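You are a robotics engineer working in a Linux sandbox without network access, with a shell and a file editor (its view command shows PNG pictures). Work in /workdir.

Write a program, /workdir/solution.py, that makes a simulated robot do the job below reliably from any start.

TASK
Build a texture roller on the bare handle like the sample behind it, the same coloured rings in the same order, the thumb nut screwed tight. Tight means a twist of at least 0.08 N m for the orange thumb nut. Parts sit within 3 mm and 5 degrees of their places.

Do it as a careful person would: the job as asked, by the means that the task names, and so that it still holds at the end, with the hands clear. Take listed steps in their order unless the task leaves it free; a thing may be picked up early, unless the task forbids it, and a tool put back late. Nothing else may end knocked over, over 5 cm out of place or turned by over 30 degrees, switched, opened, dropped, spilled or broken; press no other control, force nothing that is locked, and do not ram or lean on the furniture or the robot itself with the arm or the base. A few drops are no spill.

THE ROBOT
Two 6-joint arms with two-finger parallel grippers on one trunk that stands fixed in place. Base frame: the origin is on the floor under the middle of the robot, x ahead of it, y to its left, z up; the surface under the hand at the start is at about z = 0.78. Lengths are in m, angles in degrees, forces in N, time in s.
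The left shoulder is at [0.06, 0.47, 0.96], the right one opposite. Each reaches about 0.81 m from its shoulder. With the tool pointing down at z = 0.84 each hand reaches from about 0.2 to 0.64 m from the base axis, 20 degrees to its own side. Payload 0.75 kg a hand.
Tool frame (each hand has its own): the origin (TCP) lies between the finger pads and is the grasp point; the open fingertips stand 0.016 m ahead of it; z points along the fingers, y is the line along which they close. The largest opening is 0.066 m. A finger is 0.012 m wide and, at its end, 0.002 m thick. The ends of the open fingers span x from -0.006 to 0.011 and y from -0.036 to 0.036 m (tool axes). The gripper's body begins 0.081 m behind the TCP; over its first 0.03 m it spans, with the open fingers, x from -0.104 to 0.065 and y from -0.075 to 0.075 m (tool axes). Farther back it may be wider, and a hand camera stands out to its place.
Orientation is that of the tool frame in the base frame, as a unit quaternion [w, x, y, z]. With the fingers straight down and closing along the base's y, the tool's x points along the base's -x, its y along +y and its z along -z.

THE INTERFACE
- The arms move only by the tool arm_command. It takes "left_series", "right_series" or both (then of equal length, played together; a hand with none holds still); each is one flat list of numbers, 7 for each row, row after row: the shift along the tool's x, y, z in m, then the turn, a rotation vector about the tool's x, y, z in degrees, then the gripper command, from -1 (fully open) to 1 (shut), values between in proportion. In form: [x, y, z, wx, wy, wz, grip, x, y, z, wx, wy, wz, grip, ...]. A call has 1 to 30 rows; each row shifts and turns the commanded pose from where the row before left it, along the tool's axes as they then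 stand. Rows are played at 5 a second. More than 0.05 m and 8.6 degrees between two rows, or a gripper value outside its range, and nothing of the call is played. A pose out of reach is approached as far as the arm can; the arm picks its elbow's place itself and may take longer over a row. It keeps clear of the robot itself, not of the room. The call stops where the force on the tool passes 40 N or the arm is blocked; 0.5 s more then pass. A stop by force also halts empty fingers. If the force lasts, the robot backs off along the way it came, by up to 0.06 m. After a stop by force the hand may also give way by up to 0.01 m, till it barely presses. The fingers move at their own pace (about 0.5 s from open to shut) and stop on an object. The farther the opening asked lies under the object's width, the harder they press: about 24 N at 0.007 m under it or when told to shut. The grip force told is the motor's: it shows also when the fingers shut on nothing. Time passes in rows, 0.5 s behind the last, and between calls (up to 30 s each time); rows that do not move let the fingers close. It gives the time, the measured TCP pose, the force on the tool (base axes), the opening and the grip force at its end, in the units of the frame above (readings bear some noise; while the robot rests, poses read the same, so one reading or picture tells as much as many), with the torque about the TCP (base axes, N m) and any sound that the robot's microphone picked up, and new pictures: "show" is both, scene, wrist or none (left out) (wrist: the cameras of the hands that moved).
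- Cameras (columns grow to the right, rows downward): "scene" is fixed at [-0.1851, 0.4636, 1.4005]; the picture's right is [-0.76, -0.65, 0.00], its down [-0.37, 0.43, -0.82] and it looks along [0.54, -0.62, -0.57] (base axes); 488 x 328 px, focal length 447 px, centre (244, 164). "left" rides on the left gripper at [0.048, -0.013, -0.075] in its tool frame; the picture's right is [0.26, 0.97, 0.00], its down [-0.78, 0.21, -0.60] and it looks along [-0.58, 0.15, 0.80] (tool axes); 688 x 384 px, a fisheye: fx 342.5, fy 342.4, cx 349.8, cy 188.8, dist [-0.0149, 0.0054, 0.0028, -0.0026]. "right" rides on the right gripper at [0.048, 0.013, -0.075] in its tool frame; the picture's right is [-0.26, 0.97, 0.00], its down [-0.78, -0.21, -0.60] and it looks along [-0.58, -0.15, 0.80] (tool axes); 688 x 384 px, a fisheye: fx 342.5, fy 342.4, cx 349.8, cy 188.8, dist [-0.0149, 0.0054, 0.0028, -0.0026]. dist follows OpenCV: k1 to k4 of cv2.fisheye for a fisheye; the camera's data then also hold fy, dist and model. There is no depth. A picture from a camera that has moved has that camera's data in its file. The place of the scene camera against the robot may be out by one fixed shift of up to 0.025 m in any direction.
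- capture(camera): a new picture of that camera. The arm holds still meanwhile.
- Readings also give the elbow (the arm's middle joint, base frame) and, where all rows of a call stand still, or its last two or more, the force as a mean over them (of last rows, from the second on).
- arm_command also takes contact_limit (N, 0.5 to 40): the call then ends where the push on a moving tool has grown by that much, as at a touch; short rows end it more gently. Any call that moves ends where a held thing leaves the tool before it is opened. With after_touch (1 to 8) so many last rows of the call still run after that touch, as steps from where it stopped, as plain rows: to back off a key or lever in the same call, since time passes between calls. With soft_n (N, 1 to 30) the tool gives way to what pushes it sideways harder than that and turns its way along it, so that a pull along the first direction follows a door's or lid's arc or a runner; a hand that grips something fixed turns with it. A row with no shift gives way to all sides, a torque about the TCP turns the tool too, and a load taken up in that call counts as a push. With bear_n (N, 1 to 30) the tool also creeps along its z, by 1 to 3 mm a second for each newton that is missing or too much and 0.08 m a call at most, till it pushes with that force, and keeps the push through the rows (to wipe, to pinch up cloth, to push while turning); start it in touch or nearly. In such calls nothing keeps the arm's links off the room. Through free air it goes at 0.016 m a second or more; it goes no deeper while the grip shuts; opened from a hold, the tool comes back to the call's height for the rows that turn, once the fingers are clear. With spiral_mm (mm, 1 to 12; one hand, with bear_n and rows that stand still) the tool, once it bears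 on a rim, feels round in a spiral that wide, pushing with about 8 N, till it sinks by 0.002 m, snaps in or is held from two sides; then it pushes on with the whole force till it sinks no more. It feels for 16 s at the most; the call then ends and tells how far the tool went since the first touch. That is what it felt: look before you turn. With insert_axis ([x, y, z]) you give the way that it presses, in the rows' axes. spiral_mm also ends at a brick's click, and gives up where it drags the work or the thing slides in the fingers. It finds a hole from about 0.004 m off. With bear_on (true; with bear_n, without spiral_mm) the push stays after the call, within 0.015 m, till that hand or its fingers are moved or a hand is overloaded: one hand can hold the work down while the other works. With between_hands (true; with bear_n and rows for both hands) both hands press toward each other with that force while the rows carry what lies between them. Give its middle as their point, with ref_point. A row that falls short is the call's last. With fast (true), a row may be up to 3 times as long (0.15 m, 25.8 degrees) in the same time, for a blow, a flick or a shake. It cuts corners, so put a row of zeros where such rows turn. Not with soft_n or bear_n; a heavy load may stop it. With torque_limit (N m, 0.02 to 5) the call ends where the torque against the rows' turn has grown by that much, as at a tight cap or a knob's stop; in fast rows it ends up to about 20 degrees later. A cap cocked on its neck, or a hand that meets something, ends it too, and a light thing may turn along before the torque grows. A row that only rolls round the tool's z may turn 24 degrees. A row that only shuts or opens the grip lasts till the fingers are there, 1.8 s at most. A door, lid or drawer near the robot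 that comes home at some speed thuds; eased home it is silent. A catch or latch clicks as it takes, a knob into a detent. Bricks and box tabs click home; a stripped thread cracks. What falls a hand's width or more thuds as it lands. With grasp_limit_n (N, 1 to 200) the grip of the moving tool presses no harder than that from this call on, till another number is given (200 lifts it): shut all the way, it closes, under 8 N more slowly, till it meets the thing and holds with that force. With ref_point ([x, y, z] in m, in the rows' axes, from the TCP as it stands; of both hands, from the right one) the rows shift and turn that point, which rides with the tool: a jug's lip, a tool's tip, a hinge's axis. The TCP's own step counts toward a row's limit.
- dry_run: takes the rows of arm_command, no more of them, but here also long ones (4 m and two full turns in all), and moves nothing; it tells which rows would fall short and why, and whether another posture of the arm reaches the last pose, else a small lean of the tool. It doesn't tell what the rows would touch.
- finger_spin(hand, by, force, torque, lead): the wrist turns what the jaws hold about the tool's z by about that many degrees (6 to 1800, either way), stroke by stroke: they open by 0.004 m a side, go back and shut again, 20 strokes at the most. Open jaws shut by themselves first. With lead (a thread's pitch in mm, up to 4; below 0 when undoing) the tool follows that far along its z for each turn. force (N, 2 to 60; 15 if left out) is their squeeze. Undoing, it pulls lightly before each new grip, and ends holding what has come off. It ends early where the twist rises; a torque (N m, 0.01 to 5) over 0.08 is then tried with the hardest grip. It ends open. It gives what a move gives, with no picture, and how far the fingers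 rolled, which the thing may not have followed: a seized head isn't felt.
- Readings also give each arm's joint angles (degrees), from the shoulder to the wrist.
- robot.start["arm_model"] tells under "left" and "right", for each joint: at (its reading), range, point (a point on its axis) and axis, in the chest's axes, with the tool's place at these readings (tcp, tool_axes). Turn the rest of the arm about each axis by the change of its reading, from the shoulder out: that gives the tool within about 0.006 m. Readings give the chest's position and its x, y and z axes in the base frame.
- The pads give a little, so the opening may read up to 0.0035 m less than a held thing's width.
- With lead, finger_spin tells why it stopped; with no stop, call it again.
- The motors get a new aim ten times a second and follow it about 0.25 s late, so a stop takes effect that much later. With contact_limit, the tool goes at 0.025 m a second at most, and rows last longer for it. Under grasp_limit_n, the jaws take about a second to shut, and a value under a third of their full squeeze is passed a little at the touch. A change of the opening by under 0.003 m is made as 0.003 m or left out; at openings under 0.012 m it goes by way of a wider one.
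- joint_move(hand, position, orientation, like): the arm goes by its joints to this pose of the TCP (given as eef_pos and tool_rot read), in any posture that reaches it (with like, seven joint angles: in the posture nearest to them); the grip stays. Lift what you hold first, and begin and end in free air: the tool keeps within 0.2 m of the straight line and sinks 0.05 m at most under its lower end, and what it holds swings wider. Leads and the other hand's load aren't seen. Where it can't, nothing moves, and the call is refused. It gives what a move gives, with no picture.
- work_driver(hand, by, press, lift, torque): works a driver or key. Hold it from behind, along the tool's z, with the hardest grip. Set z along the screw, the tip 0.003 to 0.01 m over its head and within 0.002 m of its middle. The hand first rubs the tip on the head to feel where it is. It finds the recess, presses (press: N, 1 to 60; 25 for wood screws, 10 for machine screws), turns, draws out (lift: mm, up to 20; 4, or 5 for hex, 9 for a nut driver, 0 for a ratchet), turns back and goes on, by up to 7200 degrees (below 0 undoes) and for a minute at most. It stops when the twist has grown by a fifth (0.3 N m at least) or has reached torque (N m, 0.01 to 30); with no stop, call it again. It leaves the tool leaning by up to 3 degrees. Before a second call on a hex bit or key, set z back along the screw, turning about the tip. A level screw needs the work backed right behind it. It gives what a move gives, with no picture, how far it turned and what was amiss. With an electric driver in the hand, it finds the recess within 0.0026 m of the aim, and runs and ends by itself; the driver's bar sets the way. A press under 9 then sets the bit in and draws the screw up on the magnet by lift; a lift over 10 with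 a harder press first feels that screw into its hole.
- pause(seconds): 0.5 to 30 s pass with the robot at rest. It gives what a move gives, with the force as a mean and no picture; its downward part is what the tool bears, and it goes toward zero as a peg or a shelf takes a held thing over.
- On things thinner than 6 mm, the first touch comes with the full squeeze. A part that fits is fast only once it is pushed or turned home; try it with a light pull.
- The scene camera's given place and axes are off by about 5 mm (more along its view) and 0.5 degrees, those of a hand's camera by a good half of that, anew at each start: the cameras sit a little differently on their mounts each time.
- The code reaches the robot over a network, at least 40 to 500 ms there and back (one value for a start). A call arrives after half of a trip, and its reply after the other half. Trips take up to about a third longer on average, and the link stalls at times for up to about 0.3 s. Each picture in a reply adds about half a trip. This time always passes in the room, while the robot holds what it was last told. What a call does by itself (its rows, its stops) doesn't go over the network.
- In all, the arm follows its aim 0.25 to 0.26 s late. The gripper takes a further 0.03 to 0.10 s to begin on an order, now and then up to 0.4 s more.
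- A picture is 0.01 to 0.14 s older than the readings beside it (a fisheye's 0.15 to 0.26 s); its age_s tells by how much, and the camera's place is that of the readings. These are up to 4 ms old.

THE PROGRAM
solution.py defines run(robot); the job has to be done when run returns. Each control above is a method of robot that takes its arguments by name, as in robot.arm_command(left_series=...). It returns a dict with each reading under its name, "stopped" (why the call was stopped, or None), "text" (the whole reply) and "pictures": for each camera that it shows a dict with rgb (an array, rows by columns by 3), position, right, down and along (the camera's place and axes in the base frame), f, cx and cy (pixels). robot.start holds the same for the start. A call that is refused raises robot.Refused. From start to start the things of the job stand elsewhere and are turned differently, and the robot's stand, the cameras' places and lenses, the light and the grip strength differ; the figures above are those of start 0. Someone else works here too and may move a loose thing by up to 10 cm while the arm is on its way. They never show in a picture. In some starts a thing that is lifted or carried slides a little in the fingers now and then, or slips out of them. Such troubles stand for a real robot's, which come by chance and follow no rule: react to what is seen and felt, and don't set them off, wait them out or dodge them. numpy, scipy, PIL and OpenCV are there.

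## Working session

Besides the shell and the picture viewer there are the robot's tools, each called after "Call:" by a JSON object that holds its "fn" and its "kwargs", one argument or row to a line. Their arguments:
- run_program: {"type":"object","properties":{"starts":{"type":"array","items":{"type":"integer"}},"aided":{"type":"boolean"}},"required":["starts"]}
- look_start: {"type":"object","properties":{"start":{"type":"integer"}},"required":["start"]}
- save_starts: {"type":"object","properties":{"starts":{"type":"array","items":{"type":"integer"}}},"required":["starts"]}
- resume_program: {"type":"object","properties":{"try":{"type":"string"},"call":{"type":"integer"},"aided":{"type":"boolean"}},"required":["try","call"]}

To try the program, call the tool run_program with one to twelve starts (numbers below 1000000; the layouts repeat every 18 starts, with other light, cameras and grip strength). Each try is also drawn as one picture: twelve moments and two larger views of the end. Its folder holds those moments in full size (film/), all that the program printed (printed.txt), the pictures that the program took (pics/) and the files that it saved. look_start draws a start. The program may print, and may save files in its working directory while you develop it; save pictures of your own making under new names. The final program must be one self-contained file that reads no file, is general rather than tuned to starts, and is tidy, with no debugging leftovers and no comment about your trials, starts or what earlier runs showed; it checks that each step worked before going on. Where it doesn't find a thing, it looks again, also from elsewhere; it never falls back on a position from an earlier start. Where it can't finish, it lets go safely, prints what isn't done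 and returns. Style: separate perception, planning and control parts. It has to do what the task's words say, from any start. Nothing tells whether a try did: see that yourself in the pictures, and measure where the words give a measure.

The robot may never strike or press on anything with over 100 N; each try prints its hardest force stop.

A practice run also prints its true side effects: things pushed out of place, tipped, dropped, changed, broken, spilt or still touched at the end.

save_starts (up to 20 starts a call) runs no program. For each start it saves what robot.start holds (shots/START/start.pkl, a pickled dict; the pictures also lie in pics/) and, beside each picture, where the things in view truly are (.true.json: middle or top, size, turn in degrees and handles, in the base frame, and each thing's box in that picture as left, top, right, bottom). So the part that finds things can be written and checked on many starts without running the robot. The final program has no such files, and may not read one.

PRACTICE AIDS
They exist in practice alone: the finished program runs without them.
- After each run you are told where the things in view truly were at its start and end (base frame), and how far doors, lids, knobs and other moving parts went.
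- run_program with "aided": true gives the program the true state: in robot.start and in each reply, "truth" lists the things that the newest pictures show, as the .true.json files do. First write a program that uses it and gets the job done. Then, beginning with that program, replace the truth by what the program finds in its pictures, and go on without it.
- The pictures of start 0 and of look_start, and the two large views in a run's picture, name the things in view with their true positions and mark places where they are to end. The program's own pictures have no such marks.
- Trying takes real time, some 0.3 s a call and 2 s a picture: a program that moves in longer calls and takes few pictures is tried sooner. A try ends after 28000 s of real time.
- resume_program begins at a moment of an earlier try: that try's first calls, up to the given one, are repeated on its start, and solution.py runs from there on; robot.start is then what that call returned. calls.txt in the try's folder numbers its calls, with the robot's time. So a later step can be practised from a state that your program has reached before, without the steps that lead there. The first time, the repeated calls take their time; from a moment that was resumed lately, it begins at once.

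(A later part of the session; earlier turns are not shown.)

```bash
cd /workdir; cat src/4_finding.py
```

```text
# ----------------------------------------------------------------------------
# Perception: finding things and keeping track of them
# ----------------------------------------------------------------------------

class Shifted(Trouble):
    """The board does not show where it should."""


class Guess(NamedTuple):
    shape: Shape
    parent: object
    local: np.ndarray
    deviation: np.ndarray


class Part(Frame):
    """A loose part. Its parent is the board while it lies about, a tool while it is held, else the handle."""

    def __init__(self, scene, name):
        self.kind = KINDS[name]
        super().__init__(scene, name, self.kind.shapes[0])
        self.seat = None
        self.last_place = None
        self.pedestals = [np.array(spot) * MM for owner, (spot, _) in PEDESTALS.items() if owner == name]

    @property
    def held(self):
        return isinstance(self.parent, ToolFrame)

    def adopt(self, guess):
        self.shape = guess.shape
        self.put(guess.parent, guess.local, guess.deviation)

    def turned(self, parent, local, deviation):
        """Guesses at a pose: with either face up and at every yaw, where that shows."""
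        yaws = np.arange(-45, 45, 7.5) * DEG if self.kind.square else [0.0]
        return [Guess(shape, parent, local @ upright(0, 0, 0, yaw), deviation)
                for shape, yaw in product(self.kind.shapes, yaws)]


class Eyes:
    """Keeps the scene up to date from the readings and from the cameras of both hands."""

    CELL = 3 * MM
    LIKELY, SURE = 0.45, 0.62
    IN_HAND = np.r_[np.array([0.8, 0.6, 0.6]) * MM, np.array([1.0, 1.5, 3.0]) * DEG]
    SLID = np.r_[np.array([4.0, 1.0, 4.0]) * MM, np.array([3.0, 6.0, 6.0]) * DEG]

    def __init__(self, robot):
        self.robot = robot
        self.scene = scene = Scene()
        self.tools, self.cameras, self.unfitted = {}, {}, set(HANDS)
        for hand in HANDS:
            tool = self.tools[hand] = ToolFrame(scene, Chain(robot.start, hand), robot.start)
            data = robot.start['pictures'][hand]
            camera = pose(data['position'], nearest_rotation(np.c_[data['right'], data['down'], data['along']]))
            self.cameras[hand] = Frame(scene, 'camera')
            self.cameras[hand].put(tool, inverse(tool.read_pose) @ camera, spread(2, 4, 0.3, 0.3))
        self.board = scene.add(Frame(scene, 'board', board_shape()))
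        self.label = scene.add(Frame(scene, 'label', label_shape()))
        self.sample = scene.add(Frame(scene, 'sample', sample_shape([])))
        self.handle = scene.add(Frame(scene, 'handle', handle_shape()))
        self.fixture = [self.board, self.label, self.sample, self.handle]
        self.parts = {name: scene.add(Part(scene, name)) for name in KINDS}
        self.snags = []   # places where a finger has met something unseen

    def follow(self, reading):
        for tool in self.tools.values():
            tool.follow(reading)

    def view(self, hand, reply=None):
        """A new picture of a hand's camera, or the one that came with a reply."""
        reply = reply or self.robot.capture(camera=hand)
        view = View(self.scene, self.cameras[hand], Picture(reply['pictures'][hand]))
        opening = self.tools[hand].opening
        if hand in self.unfitted and opening > 60 * MM and view.fit_fingers(opening):
            self.unfitted.remove(hand)
        view.hide_fingers(opening)
        return view

    def look(self, hand, without=None):
        """Take a picture and fit the scene to it; parts that are not where they lay are forgotten."""
        view, saved = self.view(hand), self.scene.save()
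        while True:
            things = [thing for thing in self.scene.solids() if thing is not without]
            view.fit(things)
            if view.agreement(things) < 0.25:
                self.scene.restore(saved)
                return view
            looks = {thing: view.colour_likeness(thing) for thing in things if self.lies_about(thing)}
            gone = [part for part, likeness in looks.items() if likeness is not None and likeness < 0.27]
            if not gone:
                return view
            self.scene.restore(saved)
            for part in gone:
                self.lose(part)

    def lies_about(self, thing):
        return isinstance(thing, Part) and thing.parent is self.board

    def lose(self, part):
        if part.known:
            part.last_place = part.within(self.board)[:3, 3]
        part.forget()

    def level_handle(self):
        """After a touch the board may have crept, and the handle stands flat again within its cleats."""
        T = self.handle.relative
        self.board.loosen(spread(0.4, 0, 0, 0.08))
        self.handle.put(self.board, upright(T[0, 3], T[1, 3], 0, heading(T)), spread(0.8, 0.2, 0.15, 0.4))

    # The fixture

    def find_fixture(self, view):
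        """Find the board by its white label, and check it by the sample and the handle beside that."""
        scene, fixture = self.scene, self.fixture
        saved, former = scene.save(), [(thing.parent, thing.local) for thing in fixture]
        self.board.forget()
        for place in self.label_places(view):
            self.board.put(None, place @ upright(*np.multiply(LABEL_SPOT, -MM), 0), spread(40, 8, 0.1, 8))
            self.label.put(self.board, np.eye(4), spread(0.05, 0.05, 0.01, 0.01))
            self.sample.put(self.board, upright(*np.multiply(SAMPLE_SPOT, MM), 0), spread(0.7, 0.2, 0.2, 1))
            self.handle.put(self.board, upright(*np.multiply(AXLE_SPOT, MM), 0), spread(0.7, 0.2, 0.2, 0.4))
            view.fit(fixture, self.label, 10)
            if self.shows_fixture(view) and view.agreement([self.sample]) > 0.55:
                return True
            scene.restore(saved)
        for thing, place in zip(fixture, former):
            thing.parent, thing.local = place
        return False

    def recognise_fixture(self, view):
        """Fit a first picture of the other hand, whose errors are still unknown, to the fixture."""
        saved = self.scene.save()
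        for first in (self.label, self.sample):
            view.fit(self.fixture, first, 120)
            if self.shows_fixture(view):
                return True
            self.scene.restore(saved)
        return False

    def shows_fixture(self, view):
        return view.agreement([self.label]) > 0.65 and view.agreement([self.board, self.handle]) > 0.35

    def misses_fixture(self, view):
        """Whether much of the fixture should be in the picture, and is not."""
        expected = sum(outline.weights.sum() for outline in view.outlines(self.fixture))
        return expected > 80 and view.agreement(self.fixture) < 0.25

    def label_places(self, view):
        x, y = np.meshgrid(np.arange(0.15, 0.8, self.CELL), np.arange(-0.5, 0.5, self.CELL), indexing='ij')
        world = np.dstack([x, y, np.full_like(x, TABLE_HEIGHT + BOARD_THICKNESS * MM)])
        plan = view.plan_of('white', world)
        cells = np.moveaxis(np.mgrid[-22:23, -22:23], 0, -1) * self.CELL / MM
        yaws, scores = np.arange(-90, 90, 5) * DEG, []
        for yaw in yaws:
            outside = (np.abs(cells @ rotation(UP * yaw)[:2, :2]) - np.array(LABEL_SIZE) / 2).max(-1)
            scores.append(stands_out(plan, outside < 0, (outside > 2) & (outside < 12)))
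        return [upright(*world[row, column], yaws[k] + flip)
                for k, row, column in peaks(np.array(scores), 0.2, 10, 4) for flip in (0, np.pi)]

    def read_rings(self, view, axle):
        """The colours of the rings on the sample or the handle, bottom first; None if any is in doubt."""
        eye = view.camera.within(axle)[:3, 3]
        angles = np.arctan2(eye[1], eye[0]) + np.linspace(-0.8, 0.8, 15)
        order = []
        for seat in RING_SEATS:
            wall = [(23.3 * np.cos(a), 23.3 * np.sin(a), seat + z) for a, z in product(angles, (4.5, 6.5, 8.5))]
            world = transform(axle.pose, np.array(wall) * MM)
            pixels = view.pixels(world[view.sees(world)])
            if len(pixels) < 20:
                return None
            votes = {colour: (view.picture.likeness(pixels, colour) > 0.5).mean() for colour in RING_OUTLINES}
            order.append(max(votes, key=votes.get))
            if votes[order[-1]] < max(0.5, 0.7 * sum(votes.values())):
                return None
        return order if len(set(order)) == len(order) else None

    # Loose parts

    def take_stock(self, view):
        """Look for the parts whose places are unknown; those with a pedestal only there."""
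        for name in (*RING_OUTLINES, 'nut', 'disc', 'washer', 'core'):
            part = self.parts[name]
            if not part.known:
                places = part.pedestals or self.likely_places(view, part)
                self.choose(view, part, [self.standing(part, place, 4) for place in places], self.SURE)

    def find(self, view, part):
        """Search the whole picture for a part."""
        self.lose(part)
        places = part.pedestals + self.likely_places(view, part)
        return (self.choose(view, part, self.on_axle(part) + [self.standing(part, at, 4) for at in places], self.SURE)
                or self.choose(view, part, [self.toppled(part, at, 8) for at in places], self.SURE)
                or self.choose(view, part, [self.standing(part, at, 4, propped=True) for at in places], self.SURE))

    def watch(self, hand, part, least=LIKELY):
        """Take a picture and measure a part anew. Returns whether it is still near where it was."""
        view = self.look(hand, without=part)
        if self.misses_fixture(view):
            raise Shifted('the board is not where it was')
        parent, local = part.parent, part.relative
        if part.held:
            former = Guess(part.shape, parent, local, self.IN_HAND)
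            seen = self.choose(view, part, self.in_hand(part), least, 0.2)
            if not seen:
                part.adopt(former)
            return seen
        if parent is self.handle:
            return self.choose(view, part, self.on_axle(part), least, 0.1)
        if lean(local) < 8 * DEG:
            nearby = self.standing(part, local[:3, 3], 3, heading(local))
        else:
            nearby = [Guess(part.shape, parent, local, spread(3, 1, 2, 4))]
        seen = self.choose(view, part, [nearby], least)
        if seen:
            self.take_stock(view)
        return seen

    def choose(self, view, part, groups, least, margin=0.03):
        """Fit the most promising guesses of each group, and keep the best that the picture bears out.

        A later group has to beat an earlier one by the margin, a share of that one's belief.
        """
        scene, best = self.scene, None
        self.lose(part)
        saved = scene.save()
        for guesses in groups:
            ratings = [self.rate(view, part, guess) for guess in guesses]
            least = best[0] * (1 + margin) if best else least
            for index in np.argsort(ratings)[::-1][:2]:
                if ratings[index] > -0.12:
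                    part.adopt(guesses[index])
                    view.fit([part])
                    belief = self.belief(view, part)
                    if belief > least and not self.overlaps(part):
                        best, least = (belief, guesses[index], scene.save()), belief + 0.02
                    scene.restore(saved)
        part.forget()
        if best:
            part.adopt(best[1])
            scene.restore(best[2])
        return part.known

    def rate(self, view, part, guess):
        part.adopt(guess)
        outlines = view.outlines([part])
        return outlines[0].slide(outlines[0].play(self.scene.cov)[1], 45)[0] if outlines else -1.0

    @staticmethod
    def belief(view, part):
        """How well the picture bears out a part's pose: near 1 for a good fit."""
        outlines = view.outlines([part])
        if not outlines:
            return 0.0
        edges = (outlines[0].agreement() - 0.6 / np.sqrt(outlines[0].weights.sum())) / part.kind.crispness
        likeness = view.colour_likeness(part)
        if likeness is None:
            return edges - (0.15 if part.kind.colour and not part.held else 0.0)
        return edges - 3 * max(0.0, 0.42 - likeness)

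    def overlaps(self, part):
        """Whether a part would lie where another one does, or on the pedestal of another."""
        if not self.lies_about(part):
            return False
        middle = transform(part.relative, part.shape.middle)[:2]
        for other in self.parts.values():
            taken = other.pedestals + ([transform(other.relative, other.shape.middle)[:2]] if self.lies_about(other) else [])
            if other is not part and any(np.linalg.norm(spot - middle) < 0.45 * other.shape.width for spot in taken):
                return True
        return False

    def likely_places(self, view, part):
        """Places on the board or the table where a patch of the part's colour, or else a circle of its size, shows."""
        cell = self.CELL if part.kind.colour else 1 * MM
        x, y = np.meshgrid(np.arange(-0.17, 0.2, cell), np.arange(-0.56, 0.32, cell), indexing='ij')
        places = np.dstack([x, y, floor_height(np.dstack([x, y]))])
        world = transform(self.board.pose, places + UP * min(part.shape.height, 7 * MM))
        radius = part.shape.width / 2 / cell
        if part.kind.colour:
            radii = np.hypot(*np.mgrid[-14:15, -14:15]) / radius
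            scores = stands_out(view.plan_of(part.kind.colour, world), radii < 1, (radii > 1.1) & (radii < 1.7))
        else:
            scores = view.circles_in(world, radius) - 0.15
        return [places[peak] for peak in peaks(scores, 0.15, int(24 * MM / cell), 6)]

    def standing(self, part, place, error, yaw=0.0, propped=False):
        """Guesses of a part that stands near a place, on its pedestal if there is one."""
        x, y, z = place[0], place[1], floor_height(place)
        for spot in part.pedestals:
            if np.linalg.norm(place[:2] - spot) < 9 * MM:
                z = PEDESTAL_HEIGHT * MM
        if propped:
            return part.turned(self.board, upright(x, y, z + 5 * MM, yaw), spread(error, 4, 12, 4))
        return part.turned(self.board, upright(x, y, z, yaw), spread(error, 0.5, 0.5, 4))

    def toppled(self, part, place, error):
        """Guesses of a part that lies on its side near a place."""
        if part.kind.lying is None:
            return []
        rest = part.shape.rested(rotation((0, part.kind.lying, 0)))
        return [Guess(part.shape, self.board, upright(*place, yaw) @ rest, spread(error, 1, 2, 6))
                for yaw in np.arange(0, 360, 10) * DEG]

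    def on_axle(self, part):
        """Guesses of a part on the axle: first home, then stuck on the way."""
        if part.seat is None:
            return []
        home = part.seat + part.kind.thread + 1 * MM
        kinds = [(np.arange(part.seat, home, 3 * MM), spread(0.7, 1.5 if part.kind.thread else 0.4, 1.5, 4)),
                 (np.arange(home + 2 * MM, AXLE_TOP + 2 * MM, 3 * MM), spread(0.7, 1.5, 3, 4))]
        return [[guess for height in heights for guess in part.turned(self.handle, upright(0, 0, height), deviation)]
                for heights, deviation in kinds]

    def in_hand(self, part):
        """Guesses of a held part: first as it was, then slid or swung between the fingers."""
        tool, local = part.parent, part.relative
        swung = [[Guess(part.shape, tool, pose(FINGERTIP, rotation((0, angle, 0))) @ pose(-FINGERTIP) @ local, self.SLID)
                  for angle in np.array(angles) * DEG] for angles in ((0, -10, 10), (-30, -20, 20, 30))]
        return [part.turned(tool, local, self.IN_HAND), *swung]
```

```bash
cd /workdir; cat src/5_planning.py src/6_control.py
```

```text
# ----------------------------------------------------------------------------
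# Planning
# ----------------------------------------------------------------------------

JOINT_MARGINS = np.array([3, 3, 10, 10, 10, 10]) * DEG


class Placement(NamedTuple):
    cost: float
    base: Frame         # the handle, or the board when the part is only set down
    place: np.ndarray   # the part's pose in that frame


class Hold(NamedTuple):
    cost: float
    hand: str
    grip: np.ndarray    # the tool's pose in the part's frame


def cheapest(options):
    best = min(options, key=lambda option: option[0], default=(np.inf,))
    return best if np.isfinite(best[0]) else None


def outward_axis(tool, position):
    """A turn about this axis makes the fingers point away from the shoulder."""
    return unit(np.cross(position - tool.chain.shoulder, UP))


def stretch(tool, T):
    """The cost of a pose that needs a straight elbow or a leaning hand."""
    bend = tool.bend(T)
    if bend < 15 * DEG:
        return np.inf
    return (max(42 * DEG - bend, 0) / (10 * DEG)) ** 2 + (lean(T) / (20 * DEG)) ** 2


def strain(tool, T):
    """The cost of a pose for the whole arm; infinite near a joint's limit or a straight wrist."""
    cost = stretch(tool, T)
    q = tool.posture(T) if np.isfinite(cost) else None
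    low, high = tool.chain.limits.T
    if q is None or (np.minimum(q - low, high - q) < JOINT_MARGINS).any() or q[4] < 20 * DEG:
        return np.inf
    return cost + (max(45 * DEG - q[4], 0) / (15 * DEG)) ** 2 + (q[3] / (45 * DEG)) ** 2 + (q[5] / (200 * DEG)) ** 2


class Routes:
    """Poses to look from, to rest in and to screw in, and the ways to them."""

    DOWN_SIGHT = np.array([-35, 0, 185]) * MM
    SIDE_SIGHT = np.array([-140, 0, 110]) * MM
    HEADROOM = 32 * MM
    WOUND_BACK = -150 * DEG

    def __init__(self, eyes):
        self.eyes = eyes

    @staticmethod
    def rest(hand):
        side = 1 if hand == 'left' else -1
        return hand_pose((0.29, side * 0.38, 1.02), -side * 20 * DEG)

    def viewpoint(self, target, yaw=0.0, sight=DOWN_SIGHT, hands=HANDS):
        """The hand and the pose that best bring a point into a line of sight clear of the fingers."""
        options = []
        for hand, tilt in product(hands, np.arange(0, 31, 5) * DEG):
            tool = self.eyes.tools[hand]
            R = rotation(outward_axis(tool, target) * tilt) @ hand_pose(target, yaw)[:3, :3]
            ray = R @ sight
            T = pose(target + ray * sight[2] / ray[2], R)
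            options.append((strain(tool, T), hand, T))
        best = cheapest(options)
        return best[1:] if best else None

    def viewpoints(self, targets, yaws=(0, 50, -50), **options):
        """Views of some points: first all from one side, then from the next."""
        for yaw, target in product(np.radians(yaws), targets):
            found = self.viewpoint(np.asarray(target), yaw, **options)
            if found:
                yield found

    def spinner(self, tool, position):
        """The tool pointing down at a place, with its last joint wound back for a stroke."""
        T = hand_pose(position)
        q = tool.posture(T)
        return None if q is None else T @ upright(0, 0, 0, self.WOUND_BACK - tool.chain.roll_sense * q[5])

    def eased(self, tool, T):
        """The pose, leaned just as far as it takes to keep the elbow bent."""
        axis = outward_axis(tool, T[:3, 3])
        leaned = (displaced(T, np.r_[0, 0, 0, axis * angle]) for angle in np.arange(60) * DEG)
        return next((each for each in leaned if tool.bend(each) > 26 * DEG), T)

    def route(self, tool, goal):
        """Three legs of poses: up, across above everything that stands on the board, and down."""
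        start, goal = tool.pose, self.eased(tool, goal)
        end = tool.posture(goal)
        if end is None:
            raise Trouble(f'the {tool.hand} hand cannot reach its goal')
        count = 1 + int(max(np.linalg.norm((goal - start)[:2, 3]) / (30 * MM), np.abs(end - tool.joints).max() / (7 * DEG)))
        turns = [(tool.parent.pose @ tool.chain.forward(q + tool.error)[0])[:3, :3]
                 for q in np.linspace(tool.joints, end, count + 1)]
        points = np.vstack([*gripper_points(66 * MM)] + [
            transform(part.relative, part.shape.points) for part in self.eyes.parts.values() if part.parent is tool])
        floor = self.eyes.board.pose[2, 3] if self.eyes.board.known else TABLE_HEIGHT + 40 * MM
        across = []
        for position, R in zip(np.linspace(start[:3, 3], goal[:3, 3], count + 1), turns):
            lowest = position[2] + (points @ R[2]).min()
            across.append(raised(pose(position, R), max(0.0, floor + ROLLER_TOP + self.HEADROOM - lowest)))
        legs = self.plumb_line(start, across[0]), across[1:], self.plumb_line(across[-1], goal)
        return [[self.eased(tool, T) for T in leg] for leg in legs]

    def rise(self, tool, height):
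        """One leg straight up."""
        return [[self.eased(tool, T) for T in self.plumb_line(tool.pose, raised(tool.pose, height))]]

    @staticmethod
    def plumb_line(start, end):
        return list(np.linspace(start, end, 2 + int(abs(end[2, 3] - start[2, 3]) / (18 * MM)))[1:])


class Handling:
    """Chooses how to hold one part and where to put it, as things stand now."""

    YAWS = np.arange(0, 360, 15) * DEG
    QUARTERS = YAWS[::6]
    HOVER = 7 * MM
    DETOUR = 4.0

    def __init__(self, eyes, part):
        self.eyes, self.part, self.kind = eyes, part, part.kind
        self.obstacles = [(inverse(thing.pose), prism) for thing in eyes.scene.solids() if thing is not part
                          for prism in thing.shape.prisms if prism.solid is not None]
        self.into_board = inverse(eyes.board.pose)
        self._costs, self._spots = {}, {}

    def distances(self, points):
        return np.min([prism.distances(transform(into, points)) for into, prism in self.obstacles], 0)

    def heights(self, points, margin=0.0):
        local = transform(self.into_board, points)
        return local[:, 2] - floor_height(local, margin)

    def off_floor(self, T):
        """The pose, raised if the fingertips would be in the board or the table."""
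        tips = transform(T, gripper_points(self.kind.opening)[0])
        return raised(T, max(0.0, 0.3 * MM - self.heights(tips, 3 * MM).min()))

    def cost(self, hand, T, rise):
        """The cost of coming straight down on a pose from some height, and of opening the fingers there."""
        key = hand, np.round(T, 4).tobytes()
        if key not in self._costs:
            cost = strain(self.eyes.tools[hand], raised(T, rise))
            self._costs[key] = cost + self.crowding(T) if np.isfinite(cost) else cost
        return self._costs[key]

    def crowding(self, T):
        fingers, body = (transform(T, points) for points in gripper_points(self.kind.opening))
        distances = self.distances(np.vstack([fingers, body]))
        finger_room = distances[:len(fingers)].min()
        off_base = np.maximum(body[:, 0] - BASE_FRONT, body[:, 2] - BASE_TOP)
        body_room = min(distances[len(fingers):].min(), self.heights(body).min(), off_base.min())
        if finger_room < 0.8 * MM or body_room < 4 * MM:
            return np.inf
        snagged = sum(np.linalg.norm(fingers - snag, axis=1).min() < 12 * MM for snag in self.eyes.snags)
        return (3 * MM / finger_room) ** 2 + (12 * MM / body_room) ** 2 + 2 * snagged

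    def hold(self, near=None):
        """The hand and the grip that are best for both taking the part and putting it in its next place.

        A tool that is already `near` is kept as it stands unless that costs much more.
        """
        part, kind, best = self.part, self.kind, Hold(np.inf, None, None)
        pitches = np.arange(0, 41, 10) if lean(part.pose) < 45 * DEG else np.arange(40, 101, 5)
        for pitch, sign, yaw, hand in product(pitches * DEG, (1, -1), self.QUARTERS if kind.square else self.YAWS, HANDS):
            ideal = part.pose @ hand_pose(UP * kind.waist, yaw, sign * pitch) @ pose(UP * kind.bite - FINGERTIP)
            T = self.off_floor(ideal)
            cost = ((T - ideal)[2, 3] / (2 * MM)) ** 2
            if near:
                cost += 3 * min(np.linalg.norm(difference(T, near.pose)[3:]) / (45 * DEG) + (hand != near.hand), 1.0) ** 2
            if abs(T[2, 1]) > 0.35 or T[2, 2] > -0.5 or cost + stretch(self.eyes.tools[hand], T) >= best.cost:
                continue
            cost += self.cost(hand, T, 20 * MM)
            grip = inverse(part.pose) @ T
            placement = self.placement(hand, grip) if cost < best.cost else None
            if placement and cost + placement.cost < best.cost:
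                best = Hold(cost + placement.cost, hand, grip)
        if best.hand is None:
            raise Trouble(f'no hand can take the {part.name}')
        return best

    def placement(self, hand, grip):
        """On the axle if the hand gets there well with this grip, else where it can be taken up better."""
        direct = self.on_axle(hand, grip)
        if direct and direct.cost < self.DETOUR:
            return direct
        return cheapest(option for option in (direct, self.on_board(hand, grip)) if option)

    def on_axle(self, hand, grip):
        handle, core = self.eyes.handle, self.eyes.parts['core']
        keyed = self.kind.square and self.part is not core
        places = [upright(0, 0, self.kind.let_go, yaw)
                  for yaw in (heading(core.relative) + self.QUARTERS if keyed else self.YAWS)]
        rise = AXLE_TOP + self.HOVER - self.kind.let_go
        return cheapest(Placement(self.cost(hand, handle.pose @ place @ grip, rise), handle, place) for place in places)

    def on_board(self, hand, grip):
        board = self.eyes.board
        options = []
        for (onward, spot), yaw in product(self.free_spots(hand), self.YAWS):
            place = upright(*spot, yaw)
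            T = self.off_floor(board.pose @ place @ grip)
            options.append(Placement(self.DETOUR + onward + self.cost(hand, T, 20 * MM), board, place))
        return cheapest(options)

    def as_it_hangs(self, hand):
        """A place on the board for the part in its present attitude."""
        spot = self.free_spots(hand)[0][1]
        return Placement(np.inf, self.eyes.board, pose(spot) @ self.part.shape.rested(self.part.within(self.eyes.board)[:3, :3]))

    def free_spots(self, hand):
        """Bare spots of the board that this hand reaches, each with the cost of the way on to the axle."""
        if hand not in self._spots:
            board, label, tools = self.eyes.board, self.eyes.label, self.eyes.tools
            spots = np.array(list(product(np.arange(-96, 97, 12), np.arange(-240, 241, 12), [0]))) * MM
            world = transform(board.pose, spots)
            room = np.minimum(self.distances(world), label.shape.prisms[0].distances(spots)) - self.part.shape.width / 2
            axle = transform(self.eyes.handle.pose, UP * (AXLE_TOP + self.HOVER + self.kind.waist))
            last_leg = {each: self.reach(tools[each], axle, 25 * DEG) for each in HANDS}
            options = []
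            for spot, place, gap in zip(spots, world + UP * (self.kind.waist + 20 * MM), room):
                if gap > 8 * MM:
                    onward = min(self.reach(tools[each], place, 0) + last_leg[each] for each in HANDS) + (10 * MM / gap) ** 2
                    options.append((onward + self.reach(tools[hand], place, 25 * DEG), onward, spot))
            options.sort(key=lambda option: option[0])
            self._spots[hand] = [option[1:] for option in options[:4:3]]
        return self._spots[hand]

    @staticmethod
    def reach(tool, position, most):
        """The least stretch with which the fingertips get to a place, leaning no more than `most`."""
        axis = outward_axis(tool, position)
        return min(stretch(tool, pose(position, rotation(axis * tilt) @ DOWNWARD) @ pose(-FINGERTIP * UP))
                   for tilt in np.arange(0, most + DEG, 12 * DEG))


# ----------------------------------------------------------------------------
# Control
# ----------------------------------------------------------------------------

class HeldUp(Trouble):
    """Something is in the way of a hand."""


class Arm:
    """Moves one hand. Goals are true poses; commands are in the terms of the arm's readings."""

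    MOST_ROWS, ROW_SHIFT, ROW_TURN, WIDEST = 30, 35 * MM, 8 * DEG, 66 * MM
    SAG = 3 * MM          # about how far a free hand hangs below its command
    MOST_LEAD = 16 * MM   # a command farther below or beside the hand is more than friction can explain
    STILL = np.zeros(6)

    def __init__(self, robot, eyes, hand):
        self.robot, self.eyes, self.hand = robot, eyes, hand
        self.tool = eyes.tools[hand]
        self.command, self.grip = self.tool.read_pose, -1.0

    def send(self, steps, **options):
        """Play steps of the commanded pose along its own axes. Returns why the robot stopped, or None."""
        for first in range(0, len(steps), self.MOST_ROWS):
            some = steps[first:first + self.MOST_ROWS]
            rows = [[*step[:3], *np.degrees(step[3:]), self.grip] for step in some]
            try:
                reply = self.robot.arm_command(**{self.hand + '_series': np.ravel(rows).tolist()}, **options)
            except self.robot.Refused as refusal:
                raise Trouble(f'the robot refused a move: {refusal}') from refusal
            self.eyes.follow(reply)
            stopped = reply['stopped'] or ('a pose is out of reach' if 'out of reach' in reply['text'] else None)
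            if stopped:
                self.command = self.tool.read_pose
                return stopped
            for step in some:
                self.command = self.command @ step_pose(step)
        return None

    def play(self, *legs):
        """Go through some lists of commands, and pause after each list."""
        steps, last = [], self.command
        for leg in legs:
            for command in leg:
                start, d = last, difference(command, last)
                count = 1 + int(max(np.linalg.norm(d[:3]) / self.ROW_SHIFT, np.linalg.norm(d[3:]) / self.ROW_TURN))
                for k in range(1, count + 1):
                    T = displaced(start, d * k / count)
                    steps.append(difference(inverse(last) @ T, np.eye(4)))
                    last = T
            steps.append(self.STILL)
        stopped = self.send(steps)
        if stopped:
            raise Trouble(f'the {self.hand} arm was stopped: {stopped}')

    def aim(self, goal):
        """What the arm reads when its tool is truly at the goal."""
        q = self.tool.posture(goal)
        if q is None:
            raise Trouble(f'the {self.hand} hand cannot reach its goal')
        return self.tool.chain.forward(q)[0]

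    def follow(self, legs):
        self.play(*[[self.aim(T) for T in leg] for leg in legs])

    def shift(self, goal):
        """Go to a near goal in one move, keeping the lead that the command has over the arm."""
        self.play([displaced(self.command, difference(self.aim(goal), self.tool.read_pose))])

    def settle(self, goal, point=FINGERTIP, aside=1.0 * MM, above=1.0 * MM, below=3.0 * MM, slack=3.0 * MM):
        """Creep till a point of the tool is at its goal; it sinks only while it is in line above that.

        It has also arrived if it comes to rest on something, no more than `slack` too high.
        """
        for count in range(60):
            miss = transform(goal, point) - transform(self.tool.pose, point)
            step = 0.7 * difference(self.aim(goal), self.tool.read_pose)
            off = max(np.hypot(*miss[:2]) / aside, np.linalg.norm(step[3:]) / DEG) / (1 + count / 25)
            if off < 1 and -above < miss[2] < below:
                return
            if miss[2] >= below:
                step[2] = max(step[2], 3 * MM)
            else:
                step[2] = np.clip(step[2], -2.5 * MM, -1 * MM) if miss[2] <= -above and off < 1.5 else 0.0
            lead = (self.command - self.tool.read_pose)[:3, 3]
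            if max(-lead[2], np.hypot(*lead[:2])) > self.MOST_LEAD:
                self.play([self.tool.read_pose])
                if off < 1.5 and -slack < miss[2] < below:
                    return
                raise HeldUp(f'the {self.hand} hand is held up')
            self.play([displaced(self.command, step)])
        raise Trouble(f'the {self.hand} hand does not settle')

    def bear_down(self, depth):
        """Put the command so far below the hand, which presses the harder for it."""
        self.play([raised(self.command, (self.tool.read_pose - self.command)[2, 3] - depth)])

    def open_to(self, width=WIDEST):
        self.set_grip(max(-1.0, 1 - 2 * width / self.WIDEST))

    def shut(self):
        self.set_grip(1.0)

    def set_grip(self, grip):
        if grip != self.grip:
            self.grip = grip
            self.send([self.STILL] * 3)

    def holds(self, width):
        return self.grip == 1.0 and 0.8 * width - 2 * MM < self.tool.opening < 1.1 * width + 3 * MM

    @property
    def rolled(self):
        """The angle of the last joint, counted about the tool's z."""
        return self.tool.chain.roll_sense * self.tool.joints[5]

    def roll(self, angle, per_row, **options):
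        count = 1 + int(abs(angle) / per_row - 1e-6)
        return self.send([np.r_[0, 0, 0, 0, 0, angle / count]] * count, **options)

    def turn_about(self, point, angle):
        """Turn about a line along the tool's z through one of its points."""
        self.play([self.command @ upright(*point, angle) @ pose(-point)], [])
```

```bash
cd /workdir; cat src/7_job.py; cat hooks.py
```

```text
# ----------------------------------------------------------------------------
# The job
# ----------------------------------------------------------------------------

class Missing(Trouble):
    """Something has been looked for everywhere."""


class Job:
    SEARCH_SPOTS = np.array([(0, 170, 0), (-30, -20, 0), (-20, -290, 0), (70, -150, 0), (-90, -170, 0)]) * MM

    def __init__(self, robot):
        self.robot = robot
        self.eyes = Eyes(robot)
        self.routes = Routes(self.eyes)
        self.arms = {hand: Arm(robot, self.eyes, hand) for hand in HANDS}
        self.order = None
        self.to_do = ['read the sample', 'put on the core', 'put on the rings', 'put on the disc',
                      'put on the washer', 'put on the nut', 'tighten the nut']

    def run(self):
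        try:
            self.survey()
            self.to_do.pop(0)
            for names in (['core'], self.order, ['disc'], ['washer'], ['nut']):
                for name in names:
                    self.mount(self.eyes.parts[name])
                self.to_do.pop(0)
            self.tighten(self.eyes.parts['nut'])
            self.to_do.pop(0)
        except Trouble as trouble:
            print(f'Giving up, as {trouble}. Not done: {", ".join(self.to_do)}.')
        self.withdraw()

    # Getting about

    def travel(self, hand, goal):
        for other in HANDS:
            if other != hand:
                self.park(other)
        self.arms[hand].follow(self.routes.route(self.eyes.tools[hand], goal))

    def park(self, hand):
        arm, rest = self.arms[hand], self.routes.rest(hand)
        if np.linalg.norm((arm.tool.pose - rest)[:3, 3]) > 60 * MM:
            arm.follow(self.routes.route(arm.tool, rest))

    def visit(self, viewpoints):
        """Bring a camera to each of some viewpoints in turn, and give its hand."""
        for hand, T in viewpoints:
            try:
                self.travel(hand, T)
            except Trouble as trouble:
                print(f'Leaving out a view, as {trouble}.')
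                continue
            if not any(part.parent is self.eyes.tools[hand] for part in self.eyes.parts.values()):
                self.arms[hand].open_to()
            yield hand

    def withdraw(self):
        """Set down what is still held, and take both hands away."""
        steps = [partial(self.set_aside, part) for part in self.eyes.parts.values() if part.held]
        for hand, arm in self.arms.items():
            steps += [arm.open_to, partial(self.park, hand)]
        for step in steps:
            try:
                step()
            except Trouble as trouble:
                print(f'While withdrawing, {trouble}.')

    # Looking round

    def survey(self):
        """Find the fixture, learn the errors of both arms, read the sample, and see where the parts lie."""
        eyes = self.eyes
        if not any(map(eyes.find_fixture, [eyes.view(hand, self.robot.start) for hand in HANDS])):
            self.find_fixture()
        for hand, spot in (('left', self.SEARCH_SPOTS[0]), ('right', self.SEARCH_SPOTS[2])):
            self.calibrate(hand)
            if self.order is None:
                self.read_sample(hand)
            for _ in islice(self.visit(self.routes.viewpoints([transform(eyes.board.pose, spot)], hands=[hand])), 1):
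                eyes.take_stock(eyes.look(hand))
        if self.order is None:
            raise Missing('the colours of the sample cannot be read')
        for name, seat in [*SEATS.items(), *zip(self.order, RING_SEATS * MM)]:
            eyes.parts[name].seat = seat

    def find_fixture(self):
        eyes = self.eyes
        targets = [transform(eyes.label.pose, eyes.label.shape.middle)] if eyes.board.known else []
        targets += [(x, y, TABLE_HEIGHT) for y, x in product((0, 0.15, -0.15), (0.48, 0.4, 0.56))]
        for hand in self.visit(self.routes.viewpoints(targets, sight=1.5 * Routes.DOWN_SIGHT)):
            if eyes.find_fixture(eyes.view(hand)):
                return
        raise Missing('the board with the sample is nowhere in sight')

    def calibrate(self, hand):
        eyes = self.eyes
        targets = transform(eyes.board.pose, np.array([(20, -20, 0), (0, -60, 0)]) * MM)
        for _ in self.visit(self.routes.viewpoints(targets, sight=1.15 * Routes.DOWN_SIGHT, hands=[hand])):
            view = eyes.view(hand)
            if eyes.recognise_fixture(view):
                eyes.take_stock(view)
                return
        raise Missing(f'the {hand} camera does not recognise the board')

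    def read_sample(self, hand):
        """Read the sample's colours till two views agree."""
        eyes, readings = self.eyes, []
        middle = transform(eyes.sample.pose, eyes.sample.shape.middle)
        for _ in self.visit(self.routes.viewpoints([middle, middle + 25 * MM * UP], sight=Routes.SIDE_SIGHT, hands=[hand])):
            view = eyes.look(hand)
            order = eyes.read_rings(view, eyes.sample)
            eyes.take_stock(view)
            if order and order in readings:
                self.order, eyes.sample.shape = order, sample_shape(order)
                return
            readings.append(order)

    def search(self, part):
        eyes = self.eyes
        spots = list(self.SEARCH_SPOTS)
        if part.last_place is not None:
            spots = sorted(spots + [part.last_place * [1, 1, 0]], key=lambda at: np.linalg.norm(at - part.last_place))
        for hand in self.visit(self.routes.viewpoints(transform(eyes.board.pose, spots))):
            if eyes.find(eyes.look(hand), part) and self.confirm(part):
                return
        raise Missing(f'the {part.name} is nowhere in sight')

    def confirm(self, part):
        """Whether a part that has just been found shows at the same place from another side."""
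        before = part.within(self.eyes.board)[:3, 3]
        views = self.routes.viewpoints([part.pose[:3, 3]], yaws=(35, -35, 0))
        for hand in islice(self.visit(views), 1):
            seen = self.eyes.watch(hand, part, Eyes.SURE)
            if not seen or np.linalg.norm(part.within(self.eyes.board)[:3, 3] - before) > 8 * MM:
                self.eyes.lose(part)
        return part.known

    # Mounting a part

    def mount(self, part):
        """Bring a part home on the axle, from wherever it is and whatever happens to it on the way."""
        deliveries = 0
        for _ in range(24):
            if self.is_home(part):
                return
            with self.surviving():
                self.check_grip(part)
                if not part.known:
                    self.search(part)
                elif not part.held:
                    deliveries = 0
                    self.pick(part)
                else:
                    deliveries += 1
                    if deliveries > 1:
                        self.lift_and_look(part)
                    (self.deliver if deliveries <= 3 else self.set_aside)(part)
        raise Trouble(f'the {part.name} does not go on')

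    @contextmanager
    def surviving(self):
        """A step that may go wrong without ending the job."""
        try:
            yield
        except Missing:
            raise
        except Trouble as trouble:
            print(f'Trying again, as {trouble}.')
            if isinstance(trouble, Shifted):
                self.find_fixture()

    def is_home(self, part):
        if part.parent is not self.eyes.handle:
            return False
        return part.relative[2, 3] < part.seat + part.kind.thread + 1.8 * MM and lean(part.relative) < 6 * DEG

    def check_grip(self, part):
        """Forget a part that has left the fingers."""
        if part.held and not self.arms[part.parent.hand].holds(part.kind.width):
            self.eyes.lose(part)

    def lift_and_look(self, part):
        tool = part.parent
        lowest = transform(part.within(self.eyes.board), part.shape.points)[:, 2].min()
        self.arms[tool.hand].follow(self.routes.rise(tool, max(AXLE_TOP + 20 * MM - lowest, 0.0)))
        self.eyes.watch(tool.hand, part)

    def pick(self, part):
        eyes, kind = self.eyes, part.kind
        hold = Handling(eyes, part).hold()
        for _ in range(3):
            arm = self.arms[hold.hand]
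            arm.open_to(kind.opening)
            hover = raised(part.pose @ hold.grip, 45 * MM)
            self.travel(hold.hand, hover)
            if not eyes.watch(hold.hand, part):
                raise Trouble(f'the {part.name} is no longer where it was')
            hold = Handling(eyes, part).hold(near=arm.tool)
            if hold.hand == arm.hand and self.is_above(arm.tool, part.pose @ hold.grip, 25 * DEG):
                break
        else:
            raise Trouble(f'the {part.name} looks different from each side')
        if self.is_home(part):
            return
        self.take(arm, part, part.pose @ hold.grip)

    @staticmethod
    def is_above(tool, goal, most_turn):
        d = difference(goal, tool.pose)
        return np.hypot(*d[:2]) < 25 * MM and np.linalg.norm(d[3:]) < most_turn

    def take(self, arm, part, goal):
        """Come down on a part from just above it, and grip it."""
        eyes, kind = self.eyes, part.kind
        clear = max(transform(part.pose, part.shape.points)[:, 2]) + 6 * MM - transform(goal, FINGERTIP)[2]
        arm.shift(raised(goal, clear + 6 * MM))
        before = part.pose[:3, 3]
        if not eyes.watch(arm.hand, part) or np.linalg.norm(part.pose[:3, 3] - before) > 6 * MM:
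            raise Trouble(f'the {part.name} has moved')
        goal = pose(part.pose[:3, 3] - before) @ goal
        try:
            arm.settle(raised(goal, clear), aside=2 * MM, above=np.inf, below=4 * MM)
            arm.shift(raised(goal, 4 * MM))
            arm.settle(goal, aside=1.3 * MM, above=0.7 * MM, below=3 * MM, slack=2 * MM)
        except HeldUp:
            eyes.snags += [transform(arm.tool.pose, finger_points(FINGERTIP, side, kind.opening)) for side in (-1, 1)]
            raise
        arm.shut()
        if not arm.holds(kind.width):
            arm.open_to(kind.opening)
            raise Trouble(f'the fingers missed the {part.name}')
        local = part.within(arm.tool)
        local[1, 3] -= transform(local, UP * kind.waist)[1]
        part.put(arm.tool, local, eyes.IN_HAND)

    def deliver(self, part):
        """Carry a held part to the axle or to a free spot, and put it there."""
        placement = Handling(self.eyes, part).placement(part.parent.hand, inverse(part.relative))
        if placement is None:
            raise Trouble(f'the {part.name} sits badly in the fingers')
        if placement.base is self.eyes.handle:
            self.thread_on(part, placement.place)
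        else:
            self.set_down(part, placement.place)

    def set_aside(self, part):
        handling, hand = Handling(self.eyes, part), part.parent.hand
        self.set_down(part, (handling.on_board(hand, inverse(part.relative)) or handling.as_it_hangs(hand)).place)

    def set_down(self, part, place):
        eyes, arm = self.eyes, self.arms[part.parent.hand]

        def goal(height):
            return raised(Handling(eyes, part).off_floor(eyes.board.pose @ place @ inverse(part.relative)), height)

        self.travel(arm.hand, goal(25 * MM))
        eyes.watch(arm.hand, part)
        if not self.is_above(arm.tool, goal(0), 12 * DEG):
            raise Trouble(f'the {part.name} has swung in the fingers')
        arm.settle(goal(15 * MM), aside=3 * MM, above=np.inf, below=6 * MM)
        arm.shift(goal(6 * MM))
        arm.settle(goal(0), aside=3 * MM, above=0.8 * MM, below=np.inf, slack=8 * MM)
        x, y, _ = part.within(eyes.board)[:3, 3]
        arm.open_to(part.kind.opening)
        part.put(eyes.board, pose((x, y, place[2, 3]), place[:3, :3]), spread(2, 0.5, 0.5, 3))

    def thread_on(self, part, place):
        """Line a held part up over the axle, lower it till the axle guides it, and let it slide home."""
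        eyes, arm, kind = self.eyes, self.arms[part.parent.hand], part.kind
        yaw, hover = heading(place), AXLE_TOP + Handling.HOVER

        def goal(height):
            now = heading(part.within(eyes.handle))
            keyed = kind.square and part.name != 'core'
            wanted = now + wrap(heading(eyes.parts['core'].relative) - now, np.pi / 2) if keyed else now
            return eyes.handle.pose @ upright(0, 0, height, wanted) @ inverse(part.relative)

        def check():
            if not eyes.watch(arm.hand, part):
                raise Trouble(f'the {part.name} cannot be seen in the fingers')
            return part.within(eyes.handle)

        self.travel(arm.hand, eyes.handle.pose @ upright(0, 0, hover + 14 * MM, yaw) @ inverse(part.relative))
        if lean(check()) > 20 * DEG:
            raise Trouble(f'the {part.name} has swung in the fingers')
        arm.shift(goal(hover + 4 * MM))
        for _ in range(3):
            arm.settle(goal(hover), part.relative[:3, 3], aside=0.8 * MM, above=1.5 * MM, below=4 * MM)
            now = check()
            if np.hypot(*now[:2, 3]) < 1.5 * MM and lean(now) < 3 * DEG:
                break
        arm.settle(goal(kind.let_go), part.relative[:3, 3], aside=1.0 * MM, above=0.5 * MM, below=np.inf)
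        eyes.watch(arm.hand, part)
        now = part.within(eyes.handle)
        if np.hypot(*now[:2, 3]) > 3 * MM or now[2, 3] > kind.let_go + 3 * MM or lean(now) > 10 * DEG:
            raise Trouble(f'the {part.name} has not gone over the axle')
        arm.open_to(kind.opening)
        part.put(eyes.handle, upright(0, 0, part.seat + kind.thread, heading(now)), spread(0.5, 1, 1, 4))
        arm.follow(self.routes.rise(arm.tool, 30 * MM))
        eyes.level_handle()
        for other in eyes.parts.values():
            if other.parent is eyes.handle:
                other.loosen(spread(0.2, 0.05, 0.1, 3 if other.kind.square else 0))
        eyes.watch(arm.hand, part)

    # The nut

    def tighten(self, nut):
        for _ in range(4):
            self.mount(nut)
            with self.surviving():
                self.screw_down(nut)
                return
        raise Trouble('the nut does not get tight')

    def screw_down(self, nut):
        """Run the nut down stroke by stroke, then turn it home in small steps while feeling the twist."""
        position = transform(nut.pose, UP * 19 * MM)
        arm = max(self.arms.values(), key=lambda each: each.tool.bend(hand_pose(position)))
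        goal = self.routes.spinner(arm.tool, position)
        if goal is None:
            raise Trouble('no hand reaches the nut from straight above')
        arm.open_to(nut.kind.opening)
        self.travel(arm.hand, raised(goal, 30 * MM))
        self.watch_nut(arm, nut)
        arm.shift(raised(self.nut_grip(arm, nut, 0), 8 * MM))
        snug = False
        for _ in range(20):
            self.watch_nut(arm, nut)
            point = np.array([3.0 if snug else 0.5, 0, 0]) * MM
            with self.gripping(arm, nut, point):
                if not snug:
                    snug = bool(arm.roll(-2 * Routes.WOUND_BACK, 10 * DEG, torque_limit=0.06))
                elif self.turn_home(arm, point):
                    break
                else:
                    snug = False
            arm.roll(Routes.WOUND_BACK - arm.rolled, 20 * DEG)
        else:
            raise Trouble('the nut does not get tight')
        self.watch_nut(arm, nut)
        if nut.relative[2, 3] > nut.seat + 2.5 * MM:
            raise Trouble('the nut has jammed above its seat')

    @contextmanager
    def gripping(self, arm, nut, point):
        """Hold the nut at a point of the tool, bearing down so that the loose handle stays in its cleats."""
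        arm.settle(self.nut_grip(arm, nut, point[0]), aside=0.7 * MM, above=1.5 * MM, below=4.5 * MM)
        try:
            arm.shut()
            if not arm.holds(nut.kind.width):
                raise Trouble('the fingers missed the nut')
            arm.bear_down(5 * MM)
            yield
            arm.bear_down(-Arm.SAG)
        finally:
            arm.open_to(nut.kind.opening)

    def watch_nut(self, arm, nut):
        self.eyes.level_handle()
        if not self.eyes.watch(arm.hand, nut) or not self.is_home(nut):
            raise Trouble('the nut has come off')

    def nut_grip(self, arm, nut, offset):
        """The tool upright over the nut at its present yaw, with the nut so far along its x."""
        position = transform(self.eyes.handle.pose, UP * (nut.relative[2, 3] + 19 * MM))
        return hand_pose(position, heading(arm.tool.pose) + np.pi) @ pose((-offset, 0, 0))

    @staticmethod
    def turn_home(arm, point):
        """Turn on in small steps till the nut is at its stop. Returns whether it got there."""
        firm = 0
        for _ in range(36):
            arm.turn_about(point, 3 * DEG)
            firm = firm + 1 if arm.tool.twist > 0.12 else 0
            if arm.tool.twist > 0.23 or firm > 10:
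                return True
        return False


def run(robot):
    Job(robot).run()
import dev,builtins,os,io,traceback,functools
from dev import *
cv2.setNumThreads(1)
class Pk(pickle.Pickler):
    def persistent_id(s,o):
        if isinstance(o,Proxy): return ('robot',)
        if isinstance(o,Kind): return ('kind',[n for n,k in KINDS.items() if k is o][0])
        if isinstance(o,Shape):
            for n,k in KINDS.items():
                for i,sh in enumerate(k.shapes):
                    if sh is o: return ('shape',n,i)
            n=len(o.prisms);return ('fix','handle' if o.height>.1 and o.width>.1 else 'sample0' if n==4 else {1:'label',8:'sample'}.get(n,'board'))
class Upk(pickle.Unpickler):
    def persistent_load(s,p):
        if p[0]=='robot': return S.robot
        if p[0]=='kind': return KINDS[p[1]]
        if p[0]=='shape': return KINDS[p[1]].shapes[p[2]]
        return dict(label=label_shape,sample0=lambda:sample_shape([]),sample=lambda:sample_shape(ORDER),handle=handle_shape,board=board_shape)[p[1]]()
def dump(o,f): Pk(open(f,'wb')).dump(o)
def load(f):
    o=Upk(open(f,'rb')).load();E=o[0] if isinstance(o,tuple) else o.eyes
    E.fixture=[E.board,E.label,E.sample,E.handle];E.snags=getattr(E,'snags',[])
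    for n,p in E.parts.items(): p.pedestals=Part(Scene(),n).pedestals
    return o
class S: robot=None;log=None;depth=0;n=0;t=0;truth={};nv=0;job=None;view=None;t0=time.process_time();last=None
def log(*a): builtins.print('%4d %5.0f %s'%(S.n,S.t,'  '*S.depth),*a,file=S.log,flush=True)
def say(*a): log('PRINT',*a);builtins.print(S.n,*a)
class Proxy:
    def __init__(s,r): s.r=r;s.start=r.start;s.Refused=r.Refused
    def took(s,r):
        S.n+=1;S.t=r.get('time_s',S.t)
        if 'time_s' in r: S.last=r
        for t in r.get('truth') or []: S.truth[t['name']]=dict(t,n=S.n)
        if r.get('stopped'): log('STOP',r['stopped'])
        for l in r['text'].split('\n'):
            if 'sound' in l.lower() or 'heard' in l.lower() or 'short' in l.lower(): log('TEXT',l[:200])
        return r
    def arm_command(s,**k): return s.took(s.r.arm_command(**k))
    def capture(s,**k): return s.took(s.r.capture(**k))
    def pause(s,**k): return s.took(s.r.pause(**k))
def tr(name):
    t=S.truth.get(TN.get(name,name));b=S.truth.get('roller board')
    if not t or not b: return ''
    return 'TRUE%s %s z%s yaw%s tilt%s'%('' if t['n']==S.n else '(old)',((np.array(t['centre'])-b['centre'])[:2]*1000).round(),((np.array(t['foot_top_z'])-.789)*1000).round(),t['yaw'],t['tilt'])
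def est(p):
    if not p.known: return p.name+' unknown'
    E=S.job.eyes;T=p.within(E.board);H=p.within(E.handle)
    s='%s[%s] %s z%.1f yaw%.0f tilt%.1f'%(p.name,p.parent.hand if p.held else p.parent.name,(transform(T,p.shape.middle)[:2]*1000).round(1),T[2,3]*1000,heading(T)/DEG,np.arccos(T[2,2])/DEG)
    if np.hypot(*H[:2,3])<.02: s+=' axle%s'%(H[:2,3]*1000).round(1)
    if p.held: s+=' inhand%s'%(p.relative[:3,3]*1000).round(1)
    return s
def fmt(a):
    if isinstance(a,Part): return a.name
    if isinstance(a,Arm): return a.hand
    if isinstance(a,np.ndarray) and a.shape==(4,4): return '%s yaw%.0f lean%.0f'%((a[:3,3]*1000).round(),wrap(heading(a)+np.pi*(a[2,2]<0))/DEG,lean(a)/DEG)
    if isinstance(a,(str,bool,int,float,list)) or a is None: return str(a)
    return ''
def shot(tag,view=None):
    view=view or S.view;cv2.imwrite('o%04d_%s.jpg'%(S.n,tag),overlay(view,scale=1.5),[1,80])
def hook(cls,name,after=None,before=None,quiet=False):
    f=getattr(cls,name);static=isinstance(cls.__dict__[name],staticmethod)
    @functools.wraps(f)
    def g(*a,**k):
        if not quiet: log(name,*map(fmt,a[0 if static else 1:]))
        if before: before(*a,**k)
        S.depth+=1;n=S.n
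        try:
            r=f(*a,**k)
            if after: S.n0=n;after(r,*a,**k)
            return r
        finally: S.depth-=1
    setattr(cls,name,staticmethod(g) if static else g)
def install():
    dev.print=say
    def keep(j,part): dump(j,'job_%s_%d.pkl'%(part.name,S.n))
    for n in 'survey find_fixture calibrate read_sample search confirm pick take deliver set_aside set_down thread_on withdraw travel lift_and_look screw_down'.split(): hook(Job,n)
    hook(Job,'mount',before=keep,after=lambda r,j,p:log('MOUNTED',est(p),tr(p.name),'cpu %.0f'%(time.process_time()-S.t0)));hook(Job,'tighten',before=keep)
    def viewed(r,E,hand,reply=None): S.view=r;dump((E,hand,r.picture.rgb.astype(np.uint8),r.picture.focal,r.picture.centre,r.picture.bend,S.truth),'view_%04d_%s.pkl'%(S.n,hand))
    hook(Eyes,'view',quiet=True,after=viewed)
    def watched(r,E,hand,part,*a):
        log('watch',r,est(part),'b%.2f'%(E.belief(S.view,part) if part.known else 0),'fix%.2f'%S.view.agreement([E.board,E.label,E.sample,E.handle]),tr(part.name));shot(part.name)
    hook(Eyes,'watch',quiet=True,after=watched)
    hook(Eyes,'find',quiet=True,after=lambda r,E,v,p:(log('find',r,est(p),tr(p.name)),shot('find')))
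    for n in ('find_fixture','recognise_fixture'): hook(Eyes,n,quiet=True,after=lambda r,E,v,n=n:(log(n,r,v.camera.parent.hand,(E.board.pose[:3,3]*1000).round() if E.board.known else '',v.camera.parent.error/DEG),shot('fix'+v.camera.parent.hand,v)))
    hook(Eyes,'take_stock',quiet=True,after=lambda r,E,v:(log('stock',*[n for n,p in E.parts.items() if p.known],'fix%.2f'%v.agreement([E.board,E.label,E.sample,E.handle])),shot('stock',v)))
    hook(Eyes,'read_rings',quiet=True,after=lambda r,*a:log('rings',r))
    hook(Handling,'hold',quiet=True,after=lambda r,H,near=None:log('hold %.1f'%r.cost,r.hand,fmt(H.part.pose@r.grip),'->',(lambda p:'%.1f %s %s tool %s'%(p.cost,p.base.name,fmt(p.place),fmt(p.base.pose@p.place@r.grip)))(H.placement(r.hand,r.grip))))
    def settled(r,A,goal,point=FINGERTIP,**k): log('settled %d'%(S.n-S.n0),((transform(A.tool.pose,point)-transform(goal,point))*1000).round(1),'lag',((A.command-A.tool.read_pose)[:3,3]*1000).round(1),'q',(A.tool.joints/DEG).round())
    def pre(A,goal,point=FINGERTIP,**k): S.goal=goal,point;S.trace=[]
    hook(Arm,'settle',quiet=True,after=lambda *a,**k:(settled(*a,**k),setattr(S,'goal',None)),before=pre)
    def played(r,A,*a):
        if S.goal:
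            goal,point=S.goal;builtins.print(S.n,A.hand,((transform(A.tool.pose,point)-transform(goal,point))*1000).round(1),'lag',((A.command-A.tool.read_pose)[:3,3]*1000).round(1),'F',S.last[A.hand+'_force'],file=S.steps,flush=True)
    S.goal=None;S.steps=open('steps.txt','w');hook(Arm,'play',quiet=True,after=played)
    hook(Arm,'bear_down',quiet=True,before=lambda A,d:log('bear %.0f at'%(d*1000),(transform(inverse(S.job.eyes.handle.pose),A.tool.pose[:3,3])*1000).round(1),'lag',((A.command-A.tool.read_pose)[:3,3]*1000).round(1)))
    hook(Arm,'shut',quiet=True,after=lambda r,A:log('shut %.1f'%(A.tool.opening*1000)))
    hook(Arm,'roll',quiet=True,after=lambda r,A,*a,**k:log('rolled to %.0f twist %.2f'%(A.rolled/DEG,A.tool.twist)))
    hook(Arm,'turn_about',quiet=True,after=lambda r,A,*a,**k:log('turned to %.0f twist %.2f w %.1f'%(A.rolled/DEG,A.tool.twist,A.tool.opening*1000)))
def load_view(f):
    E,hand,rgb,focal,centre,bend,S.truth=load(f)
    v=View(E.scene,E.cameras[hand],Picture(dict(rgb=rgb,f=focal[0],fy=focal[1],cx=centre[0],cy=centre[1],dist=bend[:-1][::-1])));v.hide_fingers(E.tools[hand].opening)
    class J: eyes=E
    S.job=J;S.view=v;E.view=lambda h,reply=None:v
    return E,hand,v
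def main(robot,state=None,script=None):
    S.log=open('log.txt','w');S.robot=Proxy(robot);install()
    for t in robot.start.get('truth') or []: S.truth[t['name']]=dict(t,n=0)
    try:
        if state:
            S.n=int(state.split('_')[-1][:-4]);S.job=j=load(state)
        else: S.job=j=Job(S.robot)
        if script: exec(compile(open('/workdir/'+script).read(),script,'exec'),dict(globals(),j=j))
        elif state:
            names=['core',*j.order,'disc','washer','nut']
            for n in names:
                if not j.is_home(j.eyes.parts[n]): j.mount(j.eyes.parts[n])
            j.tighten(j.eyes.parts['nut']);j.withdraw()
        else: j.run()
    except Exception:
        say(traceback.format_exc())
    say('end cpu %.0f'%(time.process_time()-S.t0))
```

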